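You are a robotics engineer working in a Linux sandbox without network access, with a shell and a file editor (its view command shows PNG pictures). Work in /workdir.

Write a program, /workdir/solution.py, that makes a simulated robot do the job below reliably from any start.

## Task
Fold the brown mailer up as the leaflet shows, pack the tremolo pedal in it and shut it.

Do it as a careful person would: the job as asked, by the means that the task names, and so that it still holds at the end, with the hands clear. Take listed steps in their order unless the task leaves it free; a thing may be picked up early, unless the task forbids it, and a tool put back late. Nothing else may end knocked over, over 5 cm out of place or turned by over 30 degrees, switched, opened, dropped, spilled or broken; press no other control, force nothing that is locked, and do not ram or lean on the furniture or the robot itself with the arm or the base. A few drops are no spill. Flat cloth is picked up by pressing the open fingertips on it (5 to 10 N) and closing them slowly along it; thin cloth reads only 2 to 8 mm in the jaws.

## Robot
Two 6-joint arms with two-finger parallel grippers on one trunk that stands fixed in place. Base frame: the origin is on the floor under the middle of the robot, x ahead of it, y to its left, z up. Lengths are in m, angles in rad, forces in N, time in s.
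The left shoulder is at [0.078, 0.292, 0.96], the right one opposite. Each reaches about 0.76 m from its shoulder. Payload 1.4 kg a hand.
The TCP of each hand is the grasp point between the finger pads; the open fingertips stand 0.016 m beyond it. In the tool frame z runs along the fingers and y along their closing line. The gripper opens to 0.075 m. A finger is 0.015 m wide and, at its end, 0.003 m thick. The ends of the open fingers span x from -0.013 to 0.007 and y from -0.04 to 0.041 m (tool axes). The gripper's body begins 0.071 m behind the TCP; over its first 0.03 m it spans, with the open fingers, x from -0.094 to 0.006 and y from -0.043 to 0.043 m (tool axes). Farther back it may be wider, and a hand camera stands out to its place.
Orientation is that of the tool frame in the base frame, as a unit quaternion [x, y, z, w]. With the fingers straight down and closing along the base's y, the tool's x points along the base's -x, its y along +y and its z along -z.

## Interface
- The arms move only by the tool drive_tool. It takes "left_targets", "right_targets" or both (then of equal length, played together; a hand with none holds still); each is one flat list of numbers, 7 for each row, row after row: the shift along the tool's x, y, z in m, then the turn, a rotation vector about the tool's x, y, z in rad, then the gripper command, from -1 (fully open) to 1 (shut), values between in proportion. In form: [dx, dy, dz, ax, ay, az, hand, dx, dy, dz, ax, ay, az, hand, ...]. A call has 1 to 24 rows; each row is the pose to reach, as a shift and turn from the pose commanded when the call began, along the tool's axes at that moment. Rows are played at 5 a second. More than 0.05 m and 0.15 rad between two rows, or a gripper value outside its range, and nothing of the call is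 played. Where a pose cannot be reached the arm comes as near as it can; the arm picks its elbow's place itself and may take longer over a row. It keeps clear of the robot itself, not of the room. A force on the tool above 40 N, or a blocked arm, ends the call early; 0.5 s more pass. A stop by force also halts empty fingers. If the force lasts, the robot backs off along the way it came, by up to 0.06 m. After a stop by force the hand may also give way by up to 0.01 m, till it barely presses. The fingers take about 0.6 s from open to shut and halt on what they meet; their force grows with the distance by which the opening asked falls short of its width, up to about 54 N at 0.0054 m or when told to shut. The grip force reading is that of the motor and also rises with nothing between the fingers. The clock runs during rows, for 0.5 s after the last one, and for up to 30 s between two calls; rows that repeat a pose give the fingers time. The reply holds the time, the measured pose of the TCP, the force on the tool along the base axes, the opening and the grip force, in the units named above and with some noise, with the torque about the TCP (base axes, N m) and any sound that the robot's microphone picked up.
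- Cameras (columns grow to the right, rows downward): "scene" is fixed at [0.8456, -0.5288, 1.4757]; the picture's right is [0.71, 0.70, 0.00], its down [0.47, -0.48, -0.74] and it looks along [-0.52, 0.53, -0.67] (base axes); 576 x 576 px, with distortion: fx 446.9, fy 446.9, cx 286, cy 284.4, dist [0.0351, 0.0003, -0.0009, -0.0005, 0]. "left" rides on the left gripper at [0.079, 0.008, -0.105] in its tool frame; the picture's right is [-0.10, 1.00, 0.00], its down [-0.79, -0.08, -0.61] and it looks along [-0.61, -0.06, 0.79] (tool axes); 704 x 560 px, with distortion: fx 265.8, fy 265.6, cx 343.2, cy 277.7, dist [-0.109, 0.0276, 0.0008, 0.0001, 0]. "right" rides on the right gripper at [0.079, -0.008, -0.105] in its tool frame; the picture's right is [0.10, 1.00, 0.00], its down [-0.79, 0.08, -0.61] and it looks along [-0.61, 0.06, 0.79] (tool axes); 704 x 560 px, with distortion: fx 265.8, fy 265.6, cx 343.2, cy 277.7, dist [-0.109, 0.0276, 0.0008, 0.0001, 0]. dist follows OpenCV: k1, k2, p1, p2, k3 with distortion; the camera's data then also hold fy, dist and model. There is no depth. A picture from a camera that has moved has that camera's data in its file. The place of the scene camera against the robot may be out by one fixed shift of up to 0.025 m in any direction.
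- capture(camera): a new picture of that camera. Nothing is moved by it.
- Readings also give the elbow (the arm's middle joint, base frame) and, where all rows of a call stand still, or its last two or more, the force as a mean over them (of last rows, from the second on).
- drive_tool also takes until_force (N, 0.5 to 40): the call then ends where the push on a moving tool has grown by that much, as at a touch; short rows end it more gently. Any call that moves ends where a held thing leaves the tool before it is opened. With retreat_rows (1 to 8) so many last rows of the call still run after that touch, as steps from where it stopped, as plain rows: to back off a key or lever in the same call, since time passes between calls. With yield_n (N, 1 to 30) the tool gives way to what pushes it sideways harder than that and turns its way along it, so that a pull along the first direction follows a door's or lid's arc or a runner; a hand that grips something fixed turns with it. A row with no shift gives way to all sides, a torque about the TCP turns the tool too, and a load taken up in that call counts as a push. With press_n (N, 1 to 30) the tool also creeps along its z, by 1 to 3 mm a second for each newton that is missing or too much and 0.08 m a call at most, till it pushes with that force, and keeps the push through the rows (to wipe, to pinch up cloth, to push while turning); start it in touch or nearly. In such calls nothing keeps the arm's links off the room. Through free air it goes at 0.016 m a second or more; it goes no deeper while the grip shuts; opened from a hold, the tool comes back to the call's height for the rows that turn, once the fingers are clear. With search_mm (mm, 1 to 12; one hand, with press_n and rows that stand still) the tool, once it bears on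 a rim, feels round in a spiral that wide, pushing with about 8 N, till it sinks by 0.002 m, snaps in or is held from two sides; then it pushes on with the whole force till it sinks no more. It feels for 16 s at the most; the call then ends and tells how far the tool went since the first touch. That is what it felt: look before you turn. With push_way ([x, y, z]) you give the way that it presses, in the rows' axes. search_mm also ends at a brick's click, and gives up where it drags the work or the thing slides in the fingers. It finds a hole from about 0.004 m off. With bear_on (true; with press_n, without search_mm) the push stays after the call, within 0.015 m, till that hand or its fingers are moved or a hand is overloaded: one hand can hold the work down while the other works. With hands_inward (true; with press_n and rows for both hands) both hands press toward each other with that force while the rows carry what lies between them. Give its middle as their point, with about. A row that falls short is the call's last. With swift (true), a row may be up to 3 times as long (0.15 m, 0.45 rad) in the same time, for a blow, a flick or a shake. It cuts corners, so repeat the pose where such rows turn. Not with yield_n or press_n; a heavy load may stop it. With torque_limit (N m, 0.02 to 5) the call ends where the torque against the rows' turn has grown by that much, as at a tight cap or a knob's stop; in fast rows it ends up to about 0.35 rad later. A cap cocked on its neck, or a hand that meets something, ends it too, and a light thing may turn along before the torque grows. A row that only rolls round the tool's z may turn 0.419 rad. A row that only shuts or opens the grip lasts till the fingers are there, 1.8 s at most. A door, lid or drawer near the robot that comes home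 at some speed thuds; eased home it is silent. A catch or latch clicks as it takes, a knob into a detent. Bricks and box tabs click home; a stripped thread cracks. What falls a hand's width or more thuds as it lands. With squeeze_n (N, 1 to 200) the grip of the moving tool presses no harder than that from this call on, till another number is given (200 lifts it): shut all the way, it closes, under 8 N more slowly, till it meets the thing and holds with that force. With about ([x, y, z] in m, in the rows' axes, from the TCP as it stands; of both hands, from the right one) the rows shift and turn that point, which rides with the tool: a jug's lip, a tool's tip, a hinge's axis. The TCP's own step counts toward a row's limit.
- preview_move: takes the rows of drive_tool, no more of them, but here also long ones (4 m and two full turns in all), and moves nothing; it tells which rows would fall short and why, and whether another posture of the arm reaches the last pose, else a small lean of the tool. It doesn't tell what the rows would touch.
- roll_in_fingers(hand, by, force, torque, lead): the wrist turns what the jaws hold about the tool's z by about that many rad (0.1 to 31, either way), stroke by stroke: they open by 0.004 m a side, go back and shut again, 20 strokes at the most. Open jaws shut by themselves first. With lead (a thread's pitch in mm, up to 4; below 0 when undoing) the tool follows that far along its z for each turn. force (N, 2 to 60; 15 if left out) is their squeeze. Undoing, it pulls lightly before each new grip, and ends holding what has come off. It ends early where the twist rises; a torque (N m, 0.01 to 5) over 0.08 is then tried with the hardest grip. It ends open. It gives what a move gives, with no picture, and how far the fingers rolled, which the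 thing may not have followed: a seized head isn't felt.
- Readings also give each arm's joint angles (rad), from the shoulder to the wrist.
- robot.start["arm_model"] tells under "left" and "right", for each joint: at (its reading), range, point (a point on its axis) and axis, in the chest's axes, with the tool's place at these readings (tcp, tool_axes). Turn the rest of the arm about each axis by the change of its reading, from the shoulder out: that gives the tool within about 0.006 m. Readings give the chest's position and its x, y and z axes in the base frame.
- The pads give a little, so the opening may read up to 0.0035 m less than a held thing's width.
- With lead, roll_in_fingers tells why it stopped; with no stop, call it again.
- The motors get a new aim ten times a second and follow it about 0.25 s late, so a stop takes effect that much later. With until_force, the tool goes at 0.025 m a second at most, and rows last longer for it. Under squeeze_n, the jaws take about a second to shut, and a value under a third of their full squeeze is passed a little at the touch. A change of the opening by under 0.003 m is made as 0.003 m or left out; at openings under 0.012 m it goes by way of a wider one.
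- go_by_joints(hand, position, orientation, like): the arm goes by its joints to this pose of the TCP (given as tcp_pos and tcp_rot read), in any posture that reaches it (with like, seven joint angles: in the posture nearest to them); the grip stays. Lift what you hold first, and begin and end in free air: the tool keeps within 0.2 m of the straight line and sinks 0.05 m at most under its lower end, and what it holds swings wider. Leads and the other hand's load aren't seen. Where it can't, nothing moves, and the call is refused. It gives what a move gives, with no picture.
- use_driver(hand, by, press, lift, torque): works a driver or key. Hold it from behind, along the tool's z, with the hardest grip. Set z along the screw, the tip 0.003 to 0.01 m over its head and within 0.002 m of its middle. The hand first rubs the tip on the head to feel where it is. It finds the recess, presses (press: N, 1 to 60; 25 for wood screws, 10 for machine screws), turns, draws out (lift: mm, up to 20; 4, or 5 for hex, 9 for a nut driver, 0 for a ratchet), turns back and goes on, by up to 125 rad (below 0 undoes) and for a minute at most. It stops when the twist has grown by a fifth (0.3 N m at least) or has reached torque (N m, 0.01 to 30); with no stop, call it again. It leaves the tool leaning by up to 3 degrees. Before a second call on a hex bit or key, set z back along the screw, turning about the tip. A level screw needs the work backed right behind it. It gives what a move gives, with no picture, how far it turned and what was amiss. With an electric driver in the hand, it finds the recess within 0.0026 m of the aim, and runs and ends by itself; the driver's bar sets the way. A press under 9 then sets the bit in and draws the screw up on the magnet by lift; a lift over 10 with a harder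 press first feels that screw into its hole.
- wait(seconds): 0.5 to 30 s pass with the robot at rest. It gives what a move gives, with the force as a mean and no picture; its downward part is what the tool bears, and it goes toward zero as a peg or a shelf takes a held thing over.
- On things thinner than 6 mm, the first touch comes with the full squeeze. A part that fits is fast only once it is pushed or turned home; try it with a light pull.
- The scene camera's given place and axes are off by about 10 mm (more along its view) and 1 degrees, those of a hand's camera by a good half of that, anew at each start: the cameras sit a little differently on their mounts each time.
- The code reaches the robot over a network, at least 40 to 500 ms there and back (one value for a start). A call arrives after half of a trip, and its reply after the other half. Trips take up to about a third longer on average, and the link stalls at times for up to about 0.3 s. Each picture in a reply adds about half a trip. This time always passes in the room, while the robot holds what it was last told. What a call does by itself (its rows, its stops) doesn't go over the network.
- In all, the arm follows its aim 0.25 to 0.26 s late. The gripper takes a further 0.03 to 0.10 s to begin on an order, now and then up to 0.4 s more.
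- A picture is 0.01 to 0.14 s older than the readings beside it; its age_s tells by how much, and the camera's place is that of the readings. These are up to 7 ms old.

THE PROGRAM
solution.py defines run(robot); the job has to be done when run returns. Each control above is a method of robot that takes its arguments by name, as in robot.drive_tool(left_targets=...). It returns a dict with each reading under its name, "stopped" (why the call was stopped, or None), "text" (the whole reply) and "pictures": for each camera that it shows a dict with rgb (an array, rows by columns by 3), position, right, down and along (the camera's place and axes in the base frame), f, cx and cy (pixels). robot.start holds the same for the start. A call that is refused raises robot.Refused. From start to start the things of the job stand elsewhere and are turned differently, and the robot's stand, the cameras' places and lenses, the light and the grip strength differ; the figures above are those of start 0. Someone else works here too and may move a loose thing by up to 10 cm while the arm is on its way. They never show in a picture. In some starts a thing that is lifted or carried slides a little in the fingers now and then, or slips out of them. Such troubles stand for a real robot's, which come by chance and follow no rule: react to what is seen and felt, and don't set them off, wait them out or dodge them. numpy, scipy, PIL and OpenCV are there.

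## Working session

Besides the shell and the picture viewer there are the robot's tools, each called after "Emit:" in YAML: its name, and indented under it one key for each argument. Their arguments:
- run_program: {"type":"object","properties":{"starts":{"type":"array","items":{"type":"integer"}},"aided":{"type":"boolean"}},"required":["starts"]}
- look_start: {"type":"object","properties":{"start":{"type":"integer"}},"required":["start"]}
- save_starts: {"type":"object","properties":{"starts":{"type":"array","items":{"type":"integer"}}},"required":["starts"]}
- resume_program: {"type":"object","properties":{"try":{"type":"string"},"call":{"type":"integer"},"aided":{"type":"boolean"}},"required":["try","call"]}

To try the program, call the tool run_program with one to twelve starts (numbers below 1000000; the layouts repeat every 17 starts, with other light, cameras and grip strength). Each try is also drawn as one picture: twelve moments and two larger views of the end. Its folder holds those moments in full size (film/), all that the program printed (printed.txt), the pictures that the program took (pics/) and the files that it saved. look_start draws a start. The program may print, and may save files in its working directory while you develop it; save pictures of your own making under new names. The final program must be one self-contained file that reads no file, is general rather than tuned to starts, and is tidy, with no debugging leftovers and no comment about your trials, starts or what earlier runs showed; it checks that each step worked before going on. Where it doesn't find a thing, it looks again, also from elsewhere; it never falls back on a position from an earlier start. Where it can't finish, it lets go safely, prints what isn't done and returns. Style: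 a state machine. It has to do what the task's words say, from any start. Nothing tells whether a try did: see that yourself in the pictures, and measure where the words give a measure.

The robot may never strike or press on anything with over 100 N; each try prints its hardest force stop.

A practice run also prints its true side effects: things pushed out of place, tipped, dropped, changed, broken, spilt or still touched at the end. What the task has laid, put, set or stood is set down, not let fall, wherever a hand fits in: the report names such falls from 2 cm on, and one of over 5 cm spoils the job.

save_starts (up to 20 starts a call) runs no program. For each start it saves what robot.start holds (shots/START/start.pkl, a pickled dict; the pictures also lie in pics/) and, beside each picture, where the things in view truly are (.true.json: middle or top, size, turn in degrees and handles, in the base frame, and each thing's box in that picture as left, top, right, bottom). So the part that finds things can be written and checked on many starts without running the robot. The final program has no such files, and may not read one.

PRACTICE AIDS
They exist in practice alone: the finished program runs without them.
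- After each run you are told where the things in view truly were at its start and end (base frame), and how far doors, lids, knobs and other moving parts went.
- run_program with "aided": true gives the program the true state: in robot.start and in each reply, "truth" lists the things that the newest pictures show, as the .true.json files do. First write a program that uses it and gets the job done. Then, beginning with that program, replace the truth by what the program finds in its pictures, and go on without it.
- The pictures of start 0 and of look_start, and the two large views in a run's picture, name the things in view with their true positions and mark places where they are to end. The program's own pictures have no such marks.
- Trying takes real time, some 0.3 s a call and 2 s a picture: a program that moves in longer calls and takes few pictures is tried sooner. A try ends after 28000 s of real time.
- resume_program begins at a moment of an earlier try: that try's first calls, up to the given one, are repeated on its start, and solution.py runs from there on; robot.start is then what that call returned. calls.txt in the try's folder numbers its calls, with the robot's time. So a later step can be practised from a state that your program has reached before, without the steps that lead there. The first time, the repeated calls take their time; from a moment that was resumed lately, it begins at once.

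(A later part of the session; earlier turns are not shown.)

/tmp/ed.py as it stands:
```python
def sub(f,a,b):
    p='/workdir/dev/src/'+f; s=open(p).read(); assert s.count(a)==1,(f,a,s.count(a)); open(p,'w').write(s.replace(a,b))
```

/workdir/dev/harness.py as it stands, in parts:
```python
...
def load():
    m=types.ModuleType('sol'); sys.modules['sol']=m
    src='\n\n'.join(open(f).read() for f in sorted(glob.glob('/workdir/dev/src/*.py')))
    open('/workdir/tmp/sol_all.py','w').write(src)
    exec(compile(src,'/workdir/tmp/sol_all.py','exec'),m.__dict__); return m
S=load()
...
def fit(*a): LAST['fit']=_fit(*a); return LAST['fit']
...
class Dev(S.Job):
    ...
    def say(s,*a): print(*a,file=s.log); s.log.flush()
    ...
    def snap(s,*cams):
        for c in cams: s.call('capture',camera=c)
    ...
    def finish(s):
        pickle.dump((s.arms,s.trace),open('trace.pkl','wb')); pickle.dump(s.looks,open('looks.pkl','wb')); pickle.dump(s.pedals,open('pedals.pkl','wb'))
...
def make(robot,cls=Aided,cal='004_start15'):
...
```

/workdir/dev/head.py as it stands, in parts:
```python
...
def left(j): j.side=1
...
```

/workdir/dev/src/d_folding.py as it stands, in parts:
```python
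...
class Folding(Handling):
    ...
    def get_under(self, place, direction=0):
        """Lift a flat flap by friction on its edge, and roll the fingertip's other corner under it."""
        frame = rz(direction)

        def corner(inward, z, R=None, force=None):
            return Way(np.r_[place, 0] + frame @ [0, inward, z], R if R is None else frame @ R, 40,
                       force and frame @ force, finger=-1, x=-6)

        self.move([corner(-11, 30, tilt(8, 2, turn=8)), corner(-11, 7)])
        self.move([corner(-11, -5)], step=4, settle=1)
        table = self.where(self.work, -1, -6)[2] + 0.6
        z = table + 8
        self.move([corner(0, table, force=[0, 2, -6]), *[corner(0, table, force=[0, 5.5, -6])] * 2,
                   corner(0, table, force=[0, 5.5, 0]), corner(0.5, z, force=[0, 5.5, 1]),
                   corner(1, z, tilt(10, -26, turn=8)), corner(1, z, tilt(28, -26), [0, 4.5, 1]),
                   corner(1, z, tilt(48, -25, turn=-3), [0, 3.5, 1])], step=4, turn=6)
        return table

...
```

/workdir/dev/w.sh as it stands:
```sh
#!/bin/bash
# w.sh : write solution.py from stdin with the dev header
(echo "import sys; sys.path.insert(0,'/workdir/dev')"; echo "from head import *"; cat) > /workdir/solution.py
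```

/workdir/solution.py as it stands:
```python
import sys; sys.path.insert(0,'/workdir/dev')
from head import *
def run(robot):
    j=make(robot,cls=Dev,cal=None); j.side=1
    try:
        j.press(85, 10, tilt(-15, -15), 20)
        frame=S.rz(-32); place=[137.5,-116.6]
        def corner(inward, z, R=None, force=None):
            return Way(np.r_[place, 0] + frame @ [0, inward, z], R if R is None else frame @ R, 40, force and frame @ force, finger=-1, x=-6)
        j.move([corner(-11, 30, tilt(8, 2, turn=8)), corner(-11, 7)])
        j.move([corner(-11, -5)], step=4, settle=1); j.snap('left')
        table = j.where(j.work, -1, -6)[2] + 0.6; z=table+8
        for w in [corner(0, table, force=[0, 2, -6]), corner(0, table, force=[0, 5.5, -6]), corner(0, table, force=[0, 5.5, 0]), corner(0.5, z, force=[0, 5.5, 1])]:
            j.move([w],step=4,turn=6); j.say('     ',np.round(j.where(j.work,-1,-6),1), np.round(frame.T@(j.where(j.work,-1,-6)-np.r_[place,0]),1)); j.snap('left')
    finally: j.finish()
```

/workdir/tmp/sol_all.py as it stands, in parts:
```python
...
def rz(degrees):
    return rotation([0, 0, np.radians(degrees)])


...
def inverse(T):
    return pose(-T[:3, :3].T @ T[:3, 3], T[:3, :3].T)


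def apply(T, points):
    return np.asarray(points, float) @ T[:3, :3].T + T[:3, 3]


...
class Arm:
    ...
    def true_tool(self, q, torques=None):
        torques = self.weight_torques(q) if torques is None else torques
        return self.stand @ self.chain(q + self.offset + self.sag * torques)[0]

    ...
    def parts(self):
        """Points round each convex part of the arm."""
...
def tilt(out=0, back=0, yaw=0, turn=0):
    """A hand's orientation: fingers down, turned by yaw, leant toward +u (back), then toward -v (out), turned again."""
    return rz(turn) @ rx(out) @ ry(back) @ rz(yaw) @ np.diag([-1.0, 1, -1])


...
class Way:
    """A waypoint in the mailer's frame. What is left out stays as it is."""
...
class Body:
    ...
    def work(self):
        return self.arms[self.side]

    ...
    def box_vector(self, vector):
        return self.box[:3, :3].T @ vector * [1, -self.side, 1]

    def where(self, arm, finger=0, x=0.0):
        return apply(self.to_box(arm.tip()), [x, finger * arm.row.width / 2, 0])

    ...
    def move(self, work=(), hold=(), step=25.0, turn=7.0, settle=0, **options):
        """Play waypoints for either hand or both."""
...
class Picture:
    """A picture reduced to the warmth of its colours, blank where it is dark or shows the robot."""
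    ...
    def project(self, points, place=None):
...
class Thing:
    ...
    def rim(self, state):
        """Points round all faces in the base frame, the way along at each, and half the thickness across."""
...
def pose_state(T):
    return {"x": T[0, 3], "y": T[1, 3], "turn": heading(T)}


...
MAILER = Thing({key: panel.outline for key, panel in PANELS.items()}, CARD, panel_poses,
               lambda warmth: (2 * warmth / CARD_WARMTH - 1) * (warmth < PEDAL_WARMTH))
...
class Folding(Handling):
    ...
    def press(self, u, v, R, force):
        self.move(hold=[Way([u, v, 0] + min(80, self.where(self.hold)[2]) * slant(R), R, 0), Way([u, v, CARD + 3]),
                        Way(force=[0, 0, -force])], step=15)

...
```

Emit:
resume_program:
  try: "087_start57"
  call: 132
  aided: true

```text
start 57: the program ran to its end; ended at 213 s after 12 calls; force stops 0; side effects: pedal box back is still touched; pedal box left dust is still touched; picture: runs/088_start57/film.png
truly, at the start (base frame, m): brown mailer middle [0.429, 0.17, 0.741], turned -67.0 degrees; tremolo pedal middle [0.464, -0.172, 0.756], turned 69.0 degrees; brown mailer inside top [0.433, 0.172, 0.743], turned -67.0 degrees; brown mailer left front ear middle [0.322, 0.232, 0.741], turned to -0.0 degrees (shut 90.0, open 0.0); brown mailer front wall middle [0.36, 0.14, 0.741], turned to 0.0 degrees (shut 90.0, open 0.0); brown mailer left outer wall middle [0.385, 0.273, 0.741], turned to -0.0 degrees (shut 90.0, open 0.0); brown mailer left wall top middle [0.372, 0.303, 0.741], turned to -0.0 degrees (shut 90.0, open 0.0); brown mailer left inner wall middle [0.359, 0.332, 0.741], turned to -0.0 degrees (shut 90.0, open 0.0); brown mailer left back ear middle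 [0.457, 0.291, 0.741], turned to 0.0 degrees (shut 90.0, open 0.0); brown mailer back wall middle [0.499, 0.2, 0.741], turned to -0.0 degrees (shut 90.0, open 0.0); brown mailer right front ear middle [0.401, 0.049, 0.741], turned to -0.0 degrees (shut 90.0, open 0.0); brown mailer right outer wall middle [0.474, 0.067, 0.741], turned to -0.0 degrees (shut 90.0, open 0.0); brown mailer right back ear middle [0.537, 0.108, 0.741], turned to 0.0 degrees (shut 90.0, open 0.0); brown mailer right wall top middle [0.487, 0.037, 0.741], turned to -0.0 degrees (shut 90.0, open 0.0); brown mailer left lid wing middle [0.529, 0.315, 0.741], turned to 0.0 degrees (shut 90.0, open 0.0); brown mailer lid middle [0.567, 0.23, 0.741], turned to -0.0 degrees (shut 90.0, open 0.0)
truly, at the end (base frame, m): brown mailer middle [0.411, 0.049, 0.742], turned -82.0 degrees; tremolo pedal middle [0.637, -0.176, 0.756], turned 10.0 degrees; brown mailer inside top [0.415, 0.05, 0.743], turned -82.0 degrees; brown mailer left lid wing middle [0.546, 0.162, 0.744], turned to 5.6 degrees (shut 90.0, open 0.0); brown mailer back wall middle [0.486, 0.06, 0.741], turned to 0.0 degrees (shut 90.0, open 0.0); brown mailer left back ear middle [0.47, 0.159, 0.742], turned to 0.3 degrees (shut 90.0, open 0.0); brown mailer lid middle [0.559, 0.07, 0.741], turned to 0.1 degrees (shut 90.0, open 0.0); brown mailer right back ear middle [0.498, -0.039, 0.742], turned to 0.1 degrees (shut 90.0, open 0.0); brown mailer right lid wing middle [0.572, -0.022, 0.742], turned to 0.1 degrees (shut 90.0, open 0.0); brown mailer right outer wall middle [0.427, -0.062, 0.742], turned to 0.1 degrees (shut 90.0, open 0.0); brown mailer tuck flap middle [0.629, 0.08, 0.742], turned to 0.0 degrees (shut 90.0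, open 0.0); brown mailer left outer wall middle [0.395, 0.161, 0.742], turned to 0.1 degrees (shut 90.0, open 0.0); brown mailer left wall top middle [0.391, 0.193, 0.742], turned to -0.4 degrees (shut 90.0, open 0.0); brown mailer right wall top middle [0.431, -0.094, 0.742], turned to -0.3 degrees (shut 90.0, open 0.0); brown mailer front wall middle [0.337, 0.039, 0.742], turned to 0.3 degrees (shut 90.0, open 0.0); brown mailer left inner wall middle [0.386, 0.224, 0.742], turned to 0.4 degrees (shut 90.0, open 0.0)
truly, parts that move: brown mailer left front ear turns from 90 (shut) to 0 (open) degrees: -0 at the start, -0 to -0 on the way, -0 at the end; brown mailer front wall turns from 90 (shut) to 0 (open) degrees: 0 at the start, 0 to 0.3 on the way, 0.3 at the end; brown mailer left outer wall turns from 90 (shut) to 0 (open) degrees: -0 at the start, -0.1 to 0.1 on the way, 0.1 at the end; brown mailer left wall top turns from 90 (shut) to 0 (open) degrees: -0 at the start, -0.5 to 0.3 on the way, -0.4 at the end; brown mailer left inner wall turns from 90 (shut) to 0 (open) degrees: -0 at the start, -0 to 0.7 on the way, 0.4 at the end; brown mailer left back ear turns from 90 (shut) to 0 (open) degrees: 0 at the start, 0 to 0.3 on the way, 0.3 at the end; brown mailer back wall turns from 90 (shut) to 0 (open) degrees: -0 at the start, -0 to 0.1 on the way, 0 at the end; brown mailer right front ear turns from 90 (shut) to 0 (open) degrees: -0 at the start, -0 to 0.1 on the way, 0.1 at the end
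```

```bash
cd /workdir; cat runs/088_start57/log.txt; ls runs/088_start57/pics; python3 - <<'E'
from PIL import Image
import glob
fs=sorted(glob.glob('/workdir/runs/088_start57/pics/*left.png'))[-5:]
ims=[Image.open(f).crop((270,210,470,370)).resize((600,480),Image.LANCZOS) for f in fs]
W=Image.new('RGB',(1800,960))
for i,im in enumerate(ims): W.paste(im,((i%3)*600,(i//3)*480))
W.paste(Image.open(fs[0]).resize((600,480)),(1200,480))
W.save('/tmp/a.png')
E
```

```text
133 press: R[79,12,-3] F[0,1,23] w0 
134 run: L[132,-123,9] F[-1,0,1] w40 
135 run: L[131,-123,0] F[0,-1,7] w40 
137 run: L[133,-121,0] F[-3,-4,7] w40 
      [ 1.327e+02 -1.211e+02  1.000e-01] [-1.7 -6.3  0.1]
139 run: L[138,-114,1] F[-2,-3,6] w40 
      [ 137.6 -114.     1.2] [-1.4  2.3  1.2]
141 run: L[141,-109,2] F[-2,-2,0] w40 
      [ 141.2 -109.3    2.4] [-0.7  8.2  2.4]
143 run: L[142,-109,7] F[-2,-3,-1] w40 lw5
      [ 141.7 -108.8    7.5] [-0.6  8.8  7.5]
165_left.json
165_left.png
167_left.json
167_left.png
169_left.json
169_left.png
171_left.json
171_left.png
173_left.json
173_left.png
```

View /tmp/a.png

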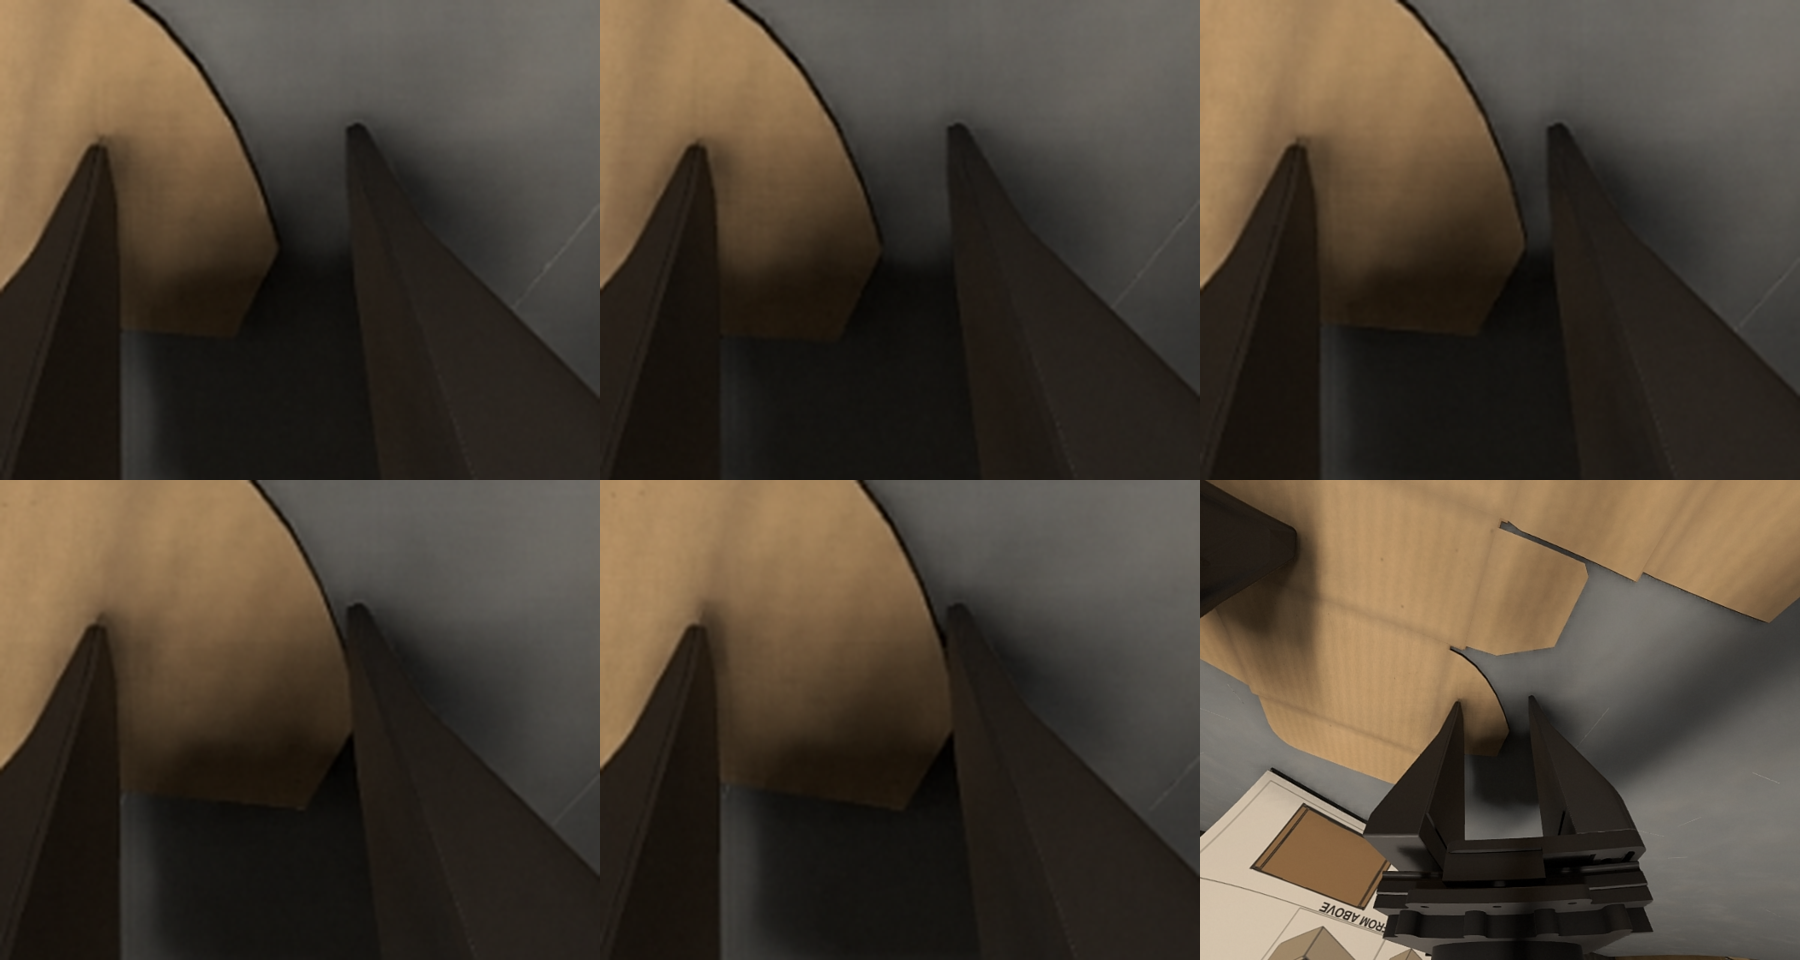

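```bash
cd /workdir; cat > /tmp/p1.py <<'E'
import sys,pickle,json,glob; sys.path.insert(0,'/workdir/dev')
from harness import *
from PIL import Image,ImageDraw
arms,trace=pickle.load(open('runs/088_start57/trace.pkl','rb'))
a=arms[1]
f='runs/088_start57/pics/165_left'
d=json.load(open(f+'.json')); d['rgb']=np.array(Image.open(f+'.png').convert('RGB'))
print({k:v for k,v in d.items() if k!='rgb'})
print('mount',np.round(a.mount[:3,3],1))
P=S.Picture(d,a.mount,(1,1),[])
im=Image.open(f+'.png').convert('RGB').crop((270,210,470,370)).resize((1000,800),Image.LANCZOS); D=ImageDraw.Draw(im)
for s in (-1,1):
  for x in (7,-6):
    for t in (0,3):
        p=P.project(np.array([x,s*(20+t),16.])); q=(p+0.5-[270,210])*5; print(s,x,t,np.round(p,1)); D.ellipse([q[0]-3,q[1]-3,q[0]+3,q[1]+3],fill='red')
im.save('/tmp/a.png')
for r in sorted(glob.glob('runs/087_start*')):
    arms,_=pickle.load(open(r+'/trace.pkl','rb')); print(r,[np.round(a.mount[:3,3],1).tolist() for a in arms.values()])
E
python3 /tmp/p1.py
```

```text
{'position': [0.4378, 0.1461, 0.8563], 'right': [-0.384, 0.8994, -0.2089], 'down': [0.6104, 0.417, 0.6734], 'along': [0.6928, 0.131, -0.7091], 'f': 265.8, 'cx': 343.2, 'cy': 277.7, 'fy': 265.6, 'dist': [-0.109, 0.0276, 0.0008, 0.0001, 0], 'model': 'radial', 'age_s': 0.112}
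mount [ 76.4   6.3 -93.2]
-1 7 0 [303.5 257. ]
-1 7 3 [297.5 257.5]
-1 -6 0 [308.2 277.8]
-1 -6 3 [302.5 278.2]
1 7 0 [385.2 250.1]
1 7 3 [391.4 249.6]
1 -6 0 [385.3 271.7]
1 -6 3 [391.2 271.2]
runs/087_start44 [[71.0, 3.0, -94.2], [76.2, -12.0, -100.4]]
runs/087_start51 [[83.1, 5.6, -98.7], [86.3, -8.6, -99.1]]
runs/087_start52 [[81.3, 6.7, -102.6], [79.8, -7.2, -102.9]]
runs/087_start53 [[71.2, 5.4, -99.1], [73.8, -5.7, -100.4]]
runs/087_start54 [[81.9, 11.4, -111.2], [71.4, -3.1, -98.3]]
runs/087_start55 [[71.2, 9.7, -90.5], [86.2, -11.8, -108.7]]
runs/087_start56 [[82.7, 11.1, -102.4], [73.5, -11.3, -88.3]]
runs/087_start57 [[76.6, 6.1, -93.3], [77.1, -6.0, -111.6]]
runs/087_start58 [[75.2, 4.0, -96.0], [82.4, -3.4, -104.0]]
runs/087_start59 [[72.1, 9.1, -103.0], [81.3, -5.2, -103.1]]
runs/087_start60 [[79.0, 9.6, -93.4], [85.7, -9.1, -103.1]]
runs/087_start62 [[92.0, 7.9, -109.0], [83.1, -10.7, -108.7]]
```

View /tmp/a.png

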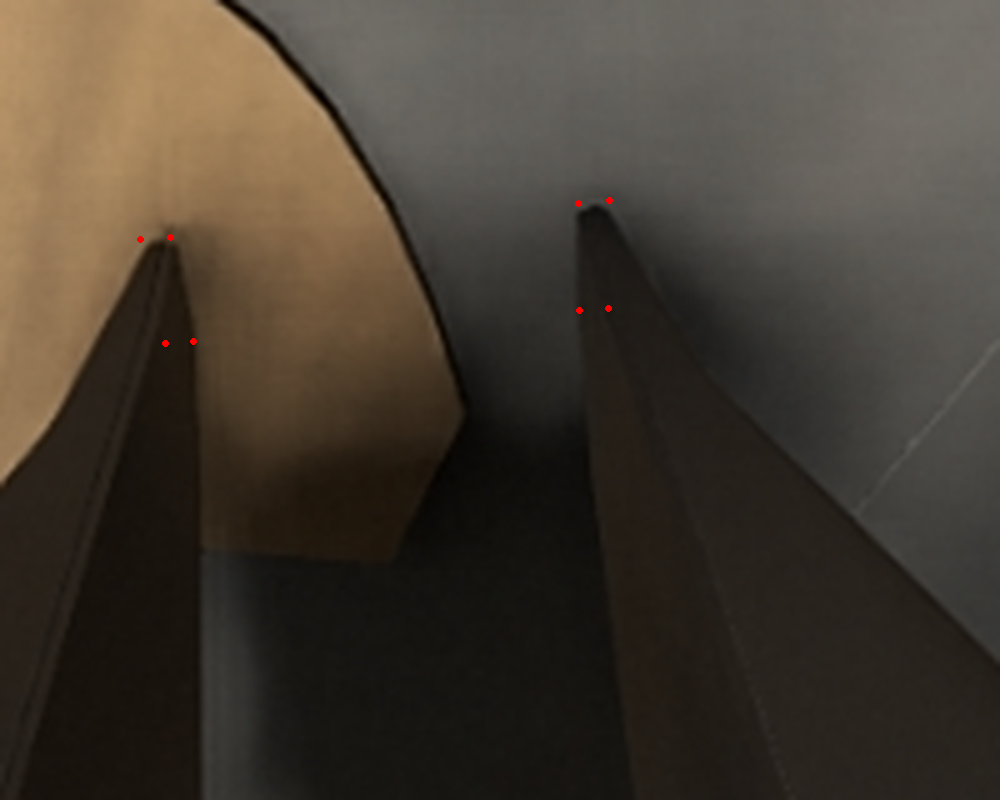

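```bash
cd /workdir; python3 - <<'E'
import sys; sys.path.insert(0,'/tmp')
from ed import sub
sub('d_folding.py','''        """Lift a flat flap by friction on its edge, and roll the fingertip's other corner under it."""
        frame = rz(direction)

        def corner(inward, z, R=None, force=None):
            return Way(np.r_[place, 0] + frame @ [0, inward, z], R if R is None else frame @ R, 40,
                       force and frame @ force, finger=-1, x=-6)
''','''        """Feel for a flat flap's edge, lift it by friction, and roll the fingertip's other corner under it."""
        frame, edge = rz(direction), np.r_[place, 0.0]

        def corner(inward, z, R=None, force=None):
            return Way(edge + frame @ [0, inward, z], R if R is None else frame @ R, 40,
                       force and frame @ force, finger=-1, x=-6)
''')
sub('d_folding.py','''        self.move([corner(0, table, force=[0, 2, -6]), *[corner(0, table, force=[0, 5.5, -6])] * 2,
                   corner(0, table, force=[0, 5.5, 0]), corner(0.5, z, force=[0, 5.5, 1]),
''','''        self.move([corner(0, table, force=[0, 2, -6]), corner(0, table, force=[0, 5.5, -6]),
                   *[corner(0, table, force=[0, 6, -3])] * 3], step=4)
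        edge += frame[:, 1] * np.clip((self.where(self.work, -1, -6) - edge) @ frame[:, 1] - 2, 0, 7)
        self.move([*[corner(0, table, force=[0, 5.5, -4])] * 3,
                   corner(0, table, force=[0, 5.5, 0]), corner(0.5, z, force=[0, 5.5, 1]),
''')
E
dev/w.sh <<'E'
def run(robot):
    go(robot,until='back wall',tries=1)
E
```

```text
(no output)
```

Emit:
resume_program:
  try: "087_start57"
  call: 132
  aided: true

```text
start 57: the program ran to its end; ended at 241 s after 19 calls; force stops 0; side effects: none; picture: runs/089_start57/film.png
truly, at the start (base frame, m): brown mailer middle [0.429, 0.17, 0.741], turned -67.0 degrees; tremolo pedal middle [0.464, -0.172, 0.756], turned 69.0 degrees; brown mailer inside top [0.433, 0.172, 0.743], turned -67.0 degrees; brown mailer left front ear middle [0.322, 0.232, 0.741], turned to -0.0 degrees (shut 90.0, open 0.0); brown mailer front wall middle [0.36, 0.14, 0.741], turned to 0.0 degrees (shut 90.0, open 0.0); brown mailer left outer wall middle [0.385, 0.273, 0.741], turned to -0.0 degrees (shut 90.0, open 0.0); brown mailer left wall top middle [0.372, 0.303, 0.741], turned to -0.0 degrees (shut 90.0, open 0.0); brown mailer left inner wall middle [0.359, 0.332, 0.741], turned to -0.0 degrees (shut 90.0, open 0.0); brown mailer left back ear middle [0.457, 0.291, 0.741], turned to 0.0 degrees (shut 90.0, open 0.0); brown mailer back wall middle [0.499, 0.2, 0.741], turned to -0.0 degrees (shut 90.0, open 0.0); brown mailer right front ear middle [0.401, 0.049, 0.741], turned to -0.0 degrees (shut 90.0, open 0.0); brown mailer right outer wall middle [0.474, 0.067, 0.741], turned to -0.0 degrees (shut 90.0, open 0.0); brown mailer right back ear middle [0.537, 0.108, 0.741],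 turned to 0.0 degrees (shut 90.0, open 0.0); brown mailer right wall top middle [0.487, 0.037, 0.741], turned to -0.0 degrees (shut 90.0, open 0.0); brown mailer left lid wing middle [0.529, 0.315, 0.741], turned to 0.0 degrees (shut 90.0, open 0.0); brown mailer lid middle [0.567, 0.23, 0.741], turned to -0.0 degrees (shut 90.0, open 0.0)
truly, at the end (base frame, m): brown mailer middle [0.412, 0.05, 0.741], turned -83.0 degrees; tremolo pedal middle [0.637, -0.176, 0.756], turned 10.0 degrees; brown mailer inside top [0.416, 0.051, 0.743], turned -83.0 degrees; brown mailer left inner wall middle [0.391, 0.225, 0.742], turned to 0.4 degrees (shut 90.0, open 0.0); brown mailer right inner wall middle [0.434, -0.125, 0.742], turned to 0.3 degrees (shut 90.0, open 0.0); brown mailer left wall top middle [0.395, 0.194, 0.742], turned to -0.4 degrees (shut 90.0, open 0.0); brown mailer right wall top middle [0.43, -0.094, 0.742], turned to -0.3 degrees (shut 90.0, open 0.0); brown mailer left outer wall middle [0.399, 0.162, 0.742], turned to 0.1 degrees (shut 90.0, open 0.0); brown mailer right outer wall middle [0.426, -0.062, 0.742], turned to 0.2 degrees (shut 90.0, open 0.0); brown mailer left back ear middle [0.473, 0.158, 0.742], turned to 0.4 degrees (shut 90.0, open 0.0); brown mailer right back ear middle [0.498, -0.04, 0.742], turned to 0.2 degrees (shut 90.0, open 0.0); brown mailer left front ear middle [0.327, 0.14, 0.742], turned to 0.0 degrees (shut 90.0, open 0.0); brown mailer right front ear middle [0.351, -0.058, 0.742], turned to 0.1 degrees (shut 90.0, open 0.0); tremolo rate knob middle [0.612, -0.18, 0.777], turned to 140.0 degrees (shut 0.0, open 270.0); brown mailer right lid wing middle [0.572, -0.024, 0.742], turned to 0.1 degrees (shut 90.0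, open 0.0); brown mailer left lid wing middle [0.549, 0.16, 0.742], turned to 0.1 degrees (shut 90.0, open 0.0)
truly, parts that move: brown mailer left front ear turns from 90 (shut) to 0 (open) degrees: -0 at the start, -0 to -0 on the way, 0 at the end; brown mailer front wall turns from 90 (shut) to 0 (open) degrees: 0 at the start, 0 to 0.3 on the way, 0.3 at the end; brown mailer left outer wall turns from 90 (shut) to 0 (open) degrees: -0 at the start, -0 to 0.1 on the way, 0.1 at the end; brown mailer left wall top turns from 90 (shut) to 0 (open) degrees: -0 at the start, -0.4 to -0 on the way, -0.4 at the end; brown mailer left inner wall turns from 90 (shut) to 0 (open) degrees: -0 at the start, -0 to 0.4 on the way, 0.4 at the end; brown mailer left back ear turns from 90 (shut) to 0 (open) degrees: 0 at the start, 0 to 0.4 on the way, 0.4 at the end; brown mailer back wall turns from 90 (shut) to 0 (open) degrees: -0 at the start, -0 to -0 on the way, -0 at the end; brown mailer right front ear turns from 90 (shut) to 0 (open) degrees: -0 at the start, -0 to 0.1 on the way, 0.1 at the end
```

```bash
cd /workdir; cat runs/089_start57/log.txt
```

```text
133 press: R[80,12,-2] F[0,1,22] w0 
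134 get_under: L[132,-123,9] F[0,0,0] w40 
135 get_under: L[131,-124,0] F[1,-1,8] w40 
136 get_under: L[141,-109,2] F[0,-2,2] w40 
137 get_under: L[149,-99,22] F[-1,0,1] w40 
139 lift_wing: L[121,-158,58] F[1,0,-1] w40 
140 let_go: R[63,27,82] F[1,0,-1] w0 
   look#0 321 0.98 err [2.6, -0.4, 0.2] lw0/0 1.2s
!!!! HITCH open way the wing did not come up
143 withdraw: L[115,-159,58] F[0,0,0] w40 box[-3,0,0,0,0] 
144 withdraw: L[97,-178,112] F[1,0,-2] w40 box[-3,0,0,0,0] 
145 withdraw: R[60,-27,82] F[0,0,0] w0 box[-3,0,0,0,0] 
146 withdraw: R[60,-175,112] F[3,0,1] w0 box[-3,0,0,0,0] 
147 rest: R[1,-173,115] F[-3,0,0] w0 L[0,172,116] F[-1,0,0] w40 box[-3,0,0,0,0] 
148 take_view: R[1,-173,115] F[-1,0,-1] w0 L[-1,174,115] F[1,0,0] w0 box[-3,0,0,0,0] 
   look#1 527 1.00 err [-0.0, 0.7, 0.1]  1.4s
== recovered call 151 t=240 wall=75 
GAVE UP
```

```bash
cd /workdir; cat > /tmp/p2.py <<'E'
import sys,pickle,json,glob; sys.path.insert(0,'/workdir/dev')
from harness import *
from PIL import Image,ImageDraw
arms,trace=pickle.load(open('runs/088_start57/trace.pkl','rb'))
a=arms[1]
W=Image.new('RGB',(1600,640))
for i,(n,call) in enumerate(((165,135),(171,141))):
    t=[t for t in trace if t['call']==call][0]; q,w,tip=t['now']['left']
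    f='runs/088_start57/pics/%d_left'%n
    d=json.load(open(f+'.json')); d['rgb']=np.array(Image.open(f+'.png').convert('RGB'))
    P=S.Picture(d,a.true_tool(q)@a.mount,(1,1),[])
    st={**S.pose_state(t['box']),**dict.fromkeys(S.CREASES,0.)}
    im=Image.open(f+'.png').convert('RGB').crop((220,130,520,370)).resize((800,640),Image.LANCZOS); D=ImageDraw.Draw(im)
    for p in P.project(S.MAILER.rim(st)[0]+[0,0,1.3]):
        q_=(p+0.5-[220,130])*800/300; D.ellipse([q_[0]-2,q_[1]-2,q_[0]+2,q_[1]+2],fill='red')
    W.paste(im,(800*i,0))
    P=S.Picture(d,a.true_tool(q)@a.mount,(15,3),[part for part in a.parts()][:5])
    s=S.fit([P],S.MAILER,st,{}); print(s.hits,s.share)
    T=s.places[0]@S.inverse(a.mount)@S.TIP
    B=S.inverse(t['box'])
    for name,TT in (('believed',tip),('seen',T)):
        print(name,np.round(S.apply(B@TT,[[-6,20,0],[7,20,0],[-6,-20,0],[7,-20,0]]),1).tolist())
W.save('/tmp/a.png')
E
python3 /tmp/p2.py
```

```text
94 0.8867924528301887
believed [[131.5, 123.5, -0.1], [119.6, 118.3, 0.5], [147.5, 87.3, 5.6], [135.6, 82.1, 6.1]]
seen [[127.3, 127.2, 1.3], [115.4, 122.0, 1.8], [143.3, 91.0, 6.7], [131.4, 85.8, 7.3]]
98 0.8990825688073395
believed [[141.2, 109.3, 2.4], [129.4, 104.1, 2.8], [157.4, 73.3, 9.0], [145.5, 68.1, 9.4]]
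seen [[135.4, 115.1, 1.2], [123.6, 109.8, 1.6], [151.7, 79.0, 7.3], [139.8, 73.7, 7.7]]
```

View /tmp/a.png

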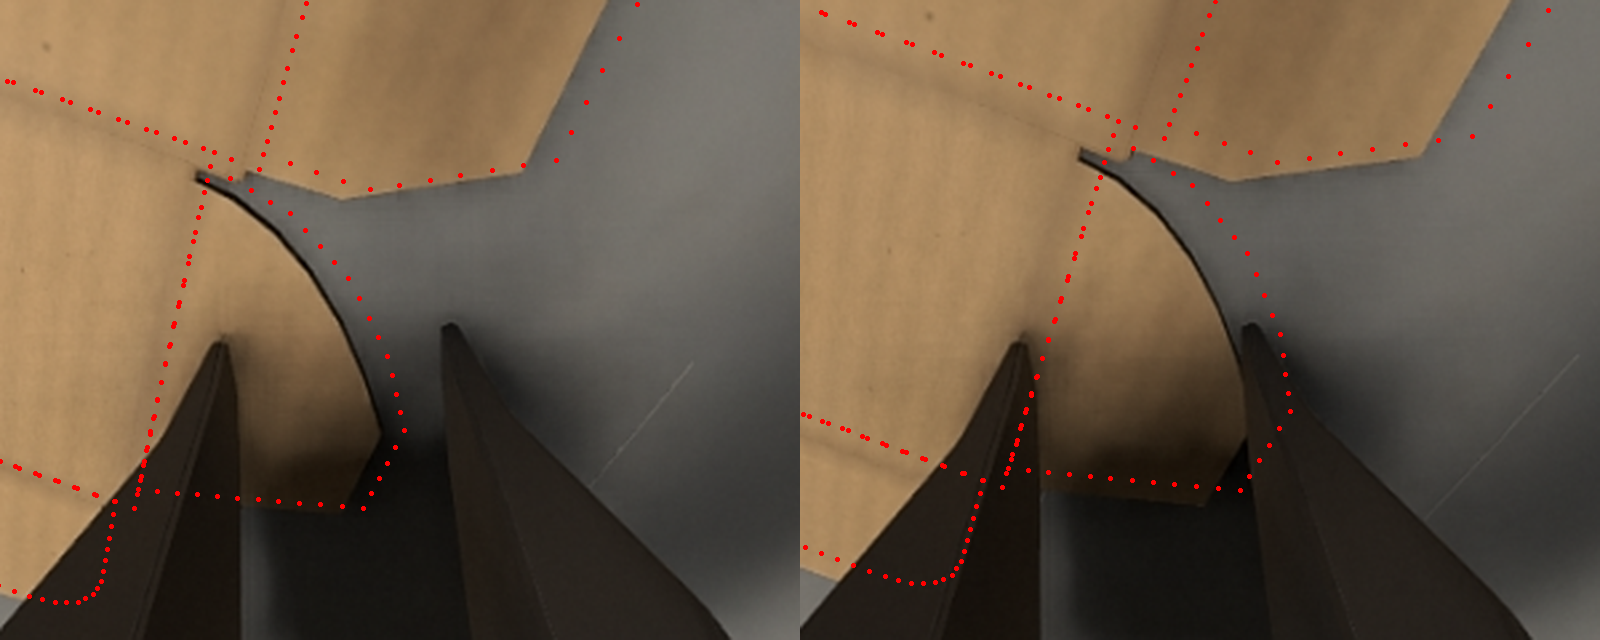

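```bash
cd /workdir; dev/w.sh <<'E'
def run(robot):
    j=make(robot,cls=Dev,cal=None); j.side=1
    try:
        j.press(85, 10, tilt(-15, -15), 20)
        frame=S.rz(-32); edge=np.array([137.5,-116.6,0])
        def corner(inward, z, R=None, force=None):
            return Way(edge + frame @ [0, inward, z], R if R is None else frame @ R, 40, force and frame @ force, finger=-1, x=-6)
        j.move([corner(-11, 30, tilt(8, 2, turn=8)), corner(-11, 7)])
        j.move([corner(-11, -5)], step=4, settle=1)
        table = j.where(j.work, -1, -6)[2] + 0.6; z=table+8
        j.move([corner(0, table, force=[0, 2, -6]), corner(0, table, force=[0, 5.5, -6]),*[corner(0, table, force=[0, 6, -3])] * 3], step=4)
        edge += frame[:, 1] * np.clip((j.where(j.work, -1, -6) - edge) @ frame[:, 1] - 2, 0, 7)
        for w in [corner(0, table, force=[0, 5.5, -4]), corner(0, table, force=[0, 5.5, 0]), corner(0.5, z, force=[0, 5.5, 1]),
                  corner(1, z, tilt(9, -12, turn=8)),corner(1, z, tilt(10, -26, turn=8)), corner(1, z, tilt(28, -26), [0, 4.5, 1]),corner(1, z, tilt(48, -25, turn=-3), [0, 3.5, 1])]:
            j.move([w],step=4,turn=6); j.say('     ', np.round(frame.T@(j.where(j.work,-1,-6)-edge),1),j.tang['wing',1]); j.snap('left')
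    finally: j.finish()
E
cat > /tmp/p3.py <<'E'
import sys,pickle,json,glob; sys.path.insert(0,'/workdir/dev')
from harness import *
from PIL import Image,ImageDraw
r=sys.argv[1]
arms,trace=pickle.load(open(r+'/trace.pkl','rb')); a=arms[1]
fs=sorted(glob.glob(r+'/pics/*left.png')); n=len(fs)
W=Image.new('RGB',(1600,320*((n+3)//4)))
for i,(f,t) in enumerate(zip(fs,trace[-n:])):
    q,w,tip=t['now']['left']; f=f[:-4]
    d=json.load(open(f+'.json')); d['rgb']=np.array(Image.open(f+'.png').convert('RGB'))
    st={**S.pose_state(t['box']),**dict.fromkeys(S.CREASES,0.),**t['a1']}
    W.paste(Image.open(f+'.png').convert('RGB').crop((270,190,470,350)).resize((400,320),Image.LANCZOS),(400*(i%4),320*(i//4)))
    P=S.Picture(d,a.true_tool(q)@a.mount,(15,3),[part for part in a.parts()][:5])
    s=S.fit([P],S.MAILER,st,{})
    T=s.places[0]@S.inverse(a.mount)@S.TIP; B=S.inverse(t['box'])
    print(t['call'],s.hits,'%.2f'%s.share,'believed',np.round(S.apply(B@tip,[-6,20,0]),1),'seen',np.round(S.apply(B@T,[[-6,20,0],[7,20,0],[-6,-20,0],[7,-20,0]]),1).tolist())
W.save('/tmp/a.png')
E
```

```text
(no output)
```

Emit:
resume_program:
  try: "087_start57"
  call: 132
  aided: true

```text
start 57: the program ran to its end; ended at 219 s after 18 calls; force stops 0; side effects: pedal box back is still touched; picture: runs/090_start57/film.png
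truly, at the start (base frame, m): brown mailer middle [0.429, 0.17, 0.741], turned -67.0 degrees; tremolo pedal middle [0.464, -0.172, 0.756], turned 69.0 degrees; brown mailer inside top [0.433, 0.172, 0.743], turned -67.0 degrees; brown mailer left front ear middle [0.322, 0.232, 0.741], turned to -0.0 degrees (shut 90.0, open 0.0); brown mailer front wall middle [0.36, 0.14, 0.741], turned to 0.0 degrees (shut 90.0, open 0.0); brown mailer left outer wall middle [0.385, 0.273, 0.741], turned to -0.0 degrees (shut 90.0, open 0.0); brown mailer left wall top middle [0.372, 0.303, 0.741], turned to -0.0 degrees (shut 90.0, open 0.0); brown mailer left inner wall middle [0.359, 0.332, 0.741], turned to -0.0 degrees (shut 90.0, open 0.0); brown mailer left back ear middle [0.457, 0.291, 0.741], turned to 0.0 degrees (shut 90.0, open 0.0); brown mailer back wall middle [0.499, 0.2, 0.741], turned to -0.0 degrees (shut 90.0, open 0.0); brown mailer right front ear middle [0.401, 0.049, 0.741], turned to -0.0 degrees (shut 90.0, open 0.0); brown mailer right outer wall middle [0.474, 0.067, 0.741], turned to -0.0 degrees (shut 90.0, open 0.0); brown mailer right back ear middle [0.537, 0.108, 0.741], turned to 0.0 degrees (shut 90.0, open 0.0); brown mailer right wall top middle [0.487, 0.037, 0.741], turned to -0.0 degrees (shut 90.0, open 0.0); brown mailer left lid wing middle [0.529, 0.315, 0.741], turned to 0.0 degrees (shut 90.0, open 0.0); brown mailer lid middle [0.567, 0.23, 0.741], turned to -0.0 degrees (shut 90.0, open 0.0)
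truly, at the end (base frame, m): brown mailer middle [0.412, 0.05, 0.742], turned -83.0 degrees; tremolo pedal middle [0.637, -0.176, 0.756], turned 10.0 degrees; brown mailer inside top [0.416, 0.051, 0.743], turned -83.0 degrees; brown mailer back wall middle [0.487, 0.059, 0.741], turned to 0.1 degrees (shut 90.0, open 0.0); brown mailer left lid wing middle [0.549, 0.16, 0.742], turned to 0.1 degrees (shut 90.0, open 0.0); brown mailer lid middle [0.561, 0.068, 0.741], turned to 0.1 degrees (shut 90.0, open 0.0); brown mailer left back ear middle [0.474, 0.158, 0.742], turned to 0.3 degrees (shut 90.0, open 0.0); brown mailer right back ear middle [0.498, -0.04, 0.742], turned to 0.2 degrees (shut 90.0, open 0.0); brown mailer right lid wing middle [0.572, -0.024, 0.742], turned to 0.1 degrees (shut 90.0, open 0.0); brown mailer right outer wall middle [0.426, -0.061, 0.742], turned to 0.2 degrees (shut 90.0, open 0.0); brown mailer tuck flap middle [0.63, 0.077, 0.742], turned to 0.0 degrees (shut 90.0, open 0.0); brown mailer left outer wall middle [0.399, 0.162, 0.742], turned to 0.1 degrees (shut 90.0, open 0.0); brown mailer left wall top middle [0.395, 0.194, 0.742], turned to -0.4 degrees (shut 90.0, open 0.0); brown mailer right wall top middle [0.43, -0.094, 0.742], turned to -0.3 degrees (shut 90.0, open 0.0); brown mailer front wall middle [0.338, 0.041, 0.742], turned to 0.3 degrees (shut 90.0, open 0.0); brown mailer left inner wall middle [0.391, 0.225, 0.742], turned to 0.4 degrees (shut 90.0, open 0.0)
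truly, parts that move: brown mailer left front ear turns from 90 (shut) to 0 (open) degrees: -0 at the start, -0 to -0 on the way, -0 at the end; brown mailer front wall turns from 90 (shut) to 0 (open) degrees: 0 at the start, 0 to 0.3 on the way, 0.3 at the end; brown mailer left outer wall turns from 90 (shut) to 0 (open) degrees: -0 at the start, -0 to 0.1 on the way, 0.1 at the end; brown mailer left wall top turns from 90 (shut) to 0 (open) degrees: -0 at the start, -0.4 to -0 on the way, -0.4 at the end; brown mailer left inner wall turns from 90 (shut) to 0 (open) degrees: -0 at the start, -0 to 0.4 on the way, 0.4 at the end; brown mailer left back ear turns from 90 (shut) to 0 (open) degrees: 0 at the start, 0 to 0.3 on the way, 0.3 at the end; brown mailer back wall turns from 90 (shut) to 0 (open) degrees: -0 at the start, -0 to 0.1 on the way, 0.1 at the end; brown mailer right front ear turns from 90 (shut) to 0 (open) degrees: -0 at the start, -0 to 0.2 on the way, 0.2 at the end
```

```bash
cd /workdir; cat runs/090_start57/log.txt; python3 /tmp/p3.py runs/090_start57
```

```text
133 press: R[79,12,-2] F[-1,1,23] w0 
134 run: L[132,-123,9] F[0,0,0] w40 
135 run: L[131,-124,0] F[1,0,7] w40 
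136 run: g2 L[141,-109,2] F[-5,-4,0] w40 
137 run: g2 L[141,-108,1] F[-6,-5,2] w40 
      [-1.3  2.5  1.3] 0.0
139 run: g2 L[142,-108,2] F[-4,-5,0] w40 
      [-1.   2.6  2.4] 0.4
141 run: g3 L[142,-108,7] F[-3,-5,-2] w40 lw5
      [-0.9  3.3  7.2] 4.6
143 run: L[159,-88,16] F[1,0,0] w40 lw0
      [ 2.8 29.  15.7] 0.1
145 run: L[158,-88,17] F[1,0,-1] w40 
      [ 2.3 29.  16.9] 0.1
147 run: L[153,-93,19] F[1,1,0] w40 
      [ 0.9 21.5 19.3] 0.1
149 run: L[149,-100,22] F[0,0,0] w40 
      [ 0.6 13.8 21.5] 0.1
137 97 0.89 believed [141.2 108.2   1.3] seen [[135.1, 114.6, 1.3], [123.2, 109.4, 1.8], [151.3, 78.5, 6.8], [139.4, 73.2, 7.3]]
139 97 0.90 believed [141.5 108.3   2.4] seen [[135.1, 114.7, 1.5], [123.3, 109.4, 2.0], [151.4, 78.5, 7.0], [139.5, 73.3, 7.4]]
141 98 0.89 believed [142.  107.7   7.2] seen [[135.1, 114.6, 4.7], [123.2, 109.3, 5.2], [151.4, 78.5, 10.1], [139.5, 73.2, 10.6]]
143 88 0.90 believed [156.1  89.7  15.7] seen [[152.1, 93.1, 14.4], [140.9, 87.1, 11.5], [168.3, 57.9, 24.4], [157.1, 51.9, 21.5]]
145 82 0.89 believed [155.6  89.5  16.9] seen [[152.2, 92.1, 14.5], [142.2, 85.9, 8.9], [168.1, 57.0, 25.2], [158.1, 50.8, 19.6]]
147 77 0.96 believed [150.4  95.   19.3] seen [[147.1, 96.7, 17.3], [138.8, 87.9, 12.4], [164.9, 67.7, 38.4], [156.6, 59.0, 33.5]]
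149 89 0.98 believed [145.9 101.4  21.5] seen [[142.5, 102.6, 19.8], [135.4, 92.4, 16.2], [156.8, 81.6, 50.7], [149.7, 71.4, 47.1]]
```

View /tmp/a.png

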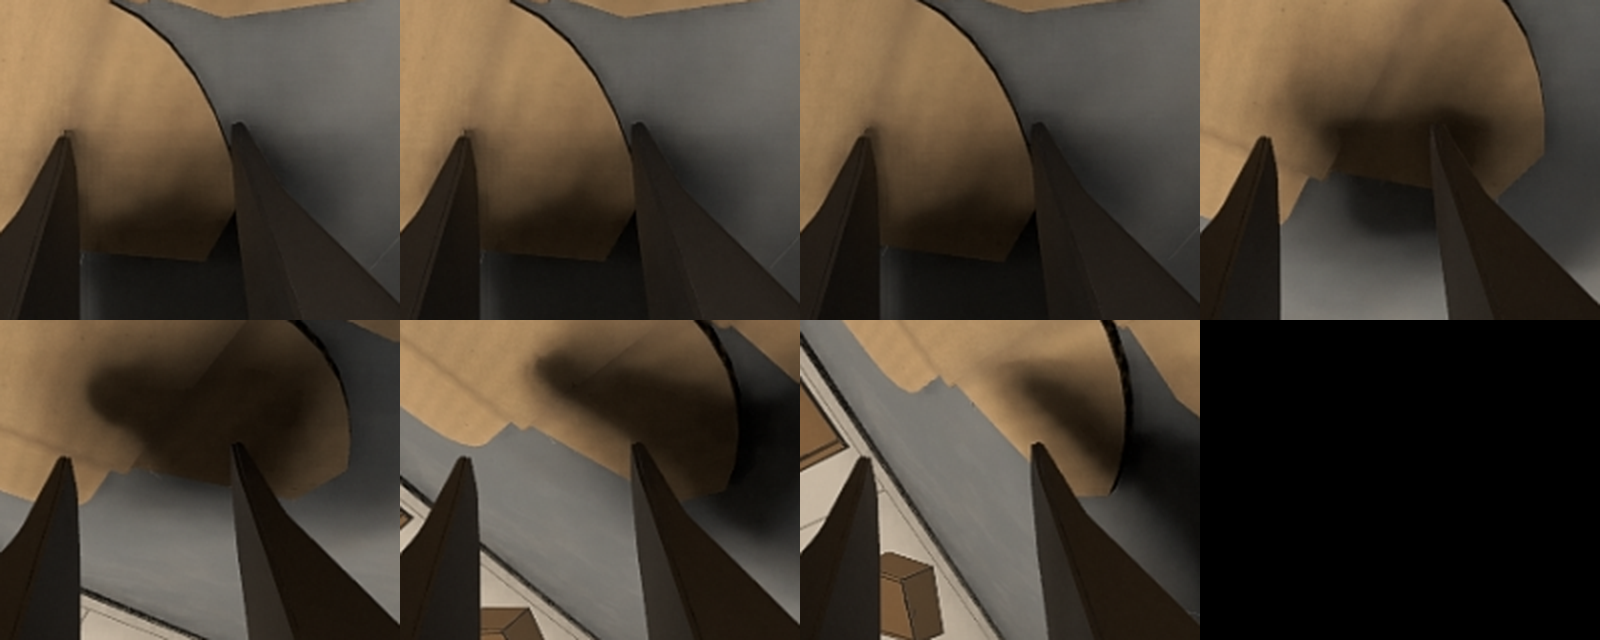

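```bash
cd /workdir; dev/w.sh <<'E'
def run(robot):
    j=make(robot,cls=Dev,cal=None); j.side=1; j.verbose=False
    try:
        j.press(85, 10, tilt(-15, -15), 20)
        frame=S.rz(-32)
        for name,dz,fy,fz,adapt,together in (('same',8,5.5,1,1,0),('low',5.5,5.5,0,1,0),('pivot',5.7,5.5,-1,1,1),('hard',8,7.5,1,1,0),('pivot-noadapt',5.7,5.5,-1,0,1),('pivot hard',5.7,7,-1,1,1)):
            edge=np.array([137.5,-116.6,0])
            def corner(inward, z, R=None, force=None):
                return Way(edge + frame @ [0, inward, z], R if R is None else frame @ R, 40, force and frame @ force, finger=-1, x=-6)
            def st(tag): j.say('   ',name,tag, np.round(frame.T@(j.where(j.work,-1,-6)-edge),1),np.round(frame.T@j.box_vector(j.work.felt),1),'lw',j.tang['wing',1])
            j.move([corner(-11, 30, tilt(8, 2, turn=8),[0,0,0]), corner(-11, 7)])
            j.move([corner(-11, -5)], step=4, settle=1)
            table = j.where(j.work, -1, -6)[2] + 0.6; z=table+dz
            j.move([corner(0, table, force=[0, 2, -6]), corner(0, table, force=[0, 5.5, -6]),*[corner(0, table, force=[0, 6, -3])] * 3], step=4); st('edge')
            if adapt: edge += frame[:, 1] * np.clip((j.where(j.work, -1, -6) - edge) @ frame[:, 1] - 2, 0, 7)
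            W=[corner(0, table, force=[0, fy, -4])]*2
            W+=[corner(0, table, force=[0, fy, fz-1])] if together else [corner(0, table, force=[0, fy, 0]), corner(0.5, z, force=[0, fy, fz])]
            W+=[corner(1, z, tilt(10, -26, turn=8),[0,fy,fz])]
            j.move(W,step=4,turn=6); st('roll')
            j.move([corner(1, z, tilt(28, -26), [0, 4.5, fz]),corner(1, z, tilt(48, -25, turn=-3), [0, 3.5, fz])],step=4,turn=6); st('lean')
            j.move([corner(-15,8,None,[0,0,0]),corner(-11, 30, tilt(8, 2, turn=8))]); st('rest')
            j.move([corner(15,30),corner(15,2,None,[0,0,-6]),Way(),corner(15,30,None,[0,0,0])],step=10)
    finally: j.finish()
E
```

```text
(no output)
```

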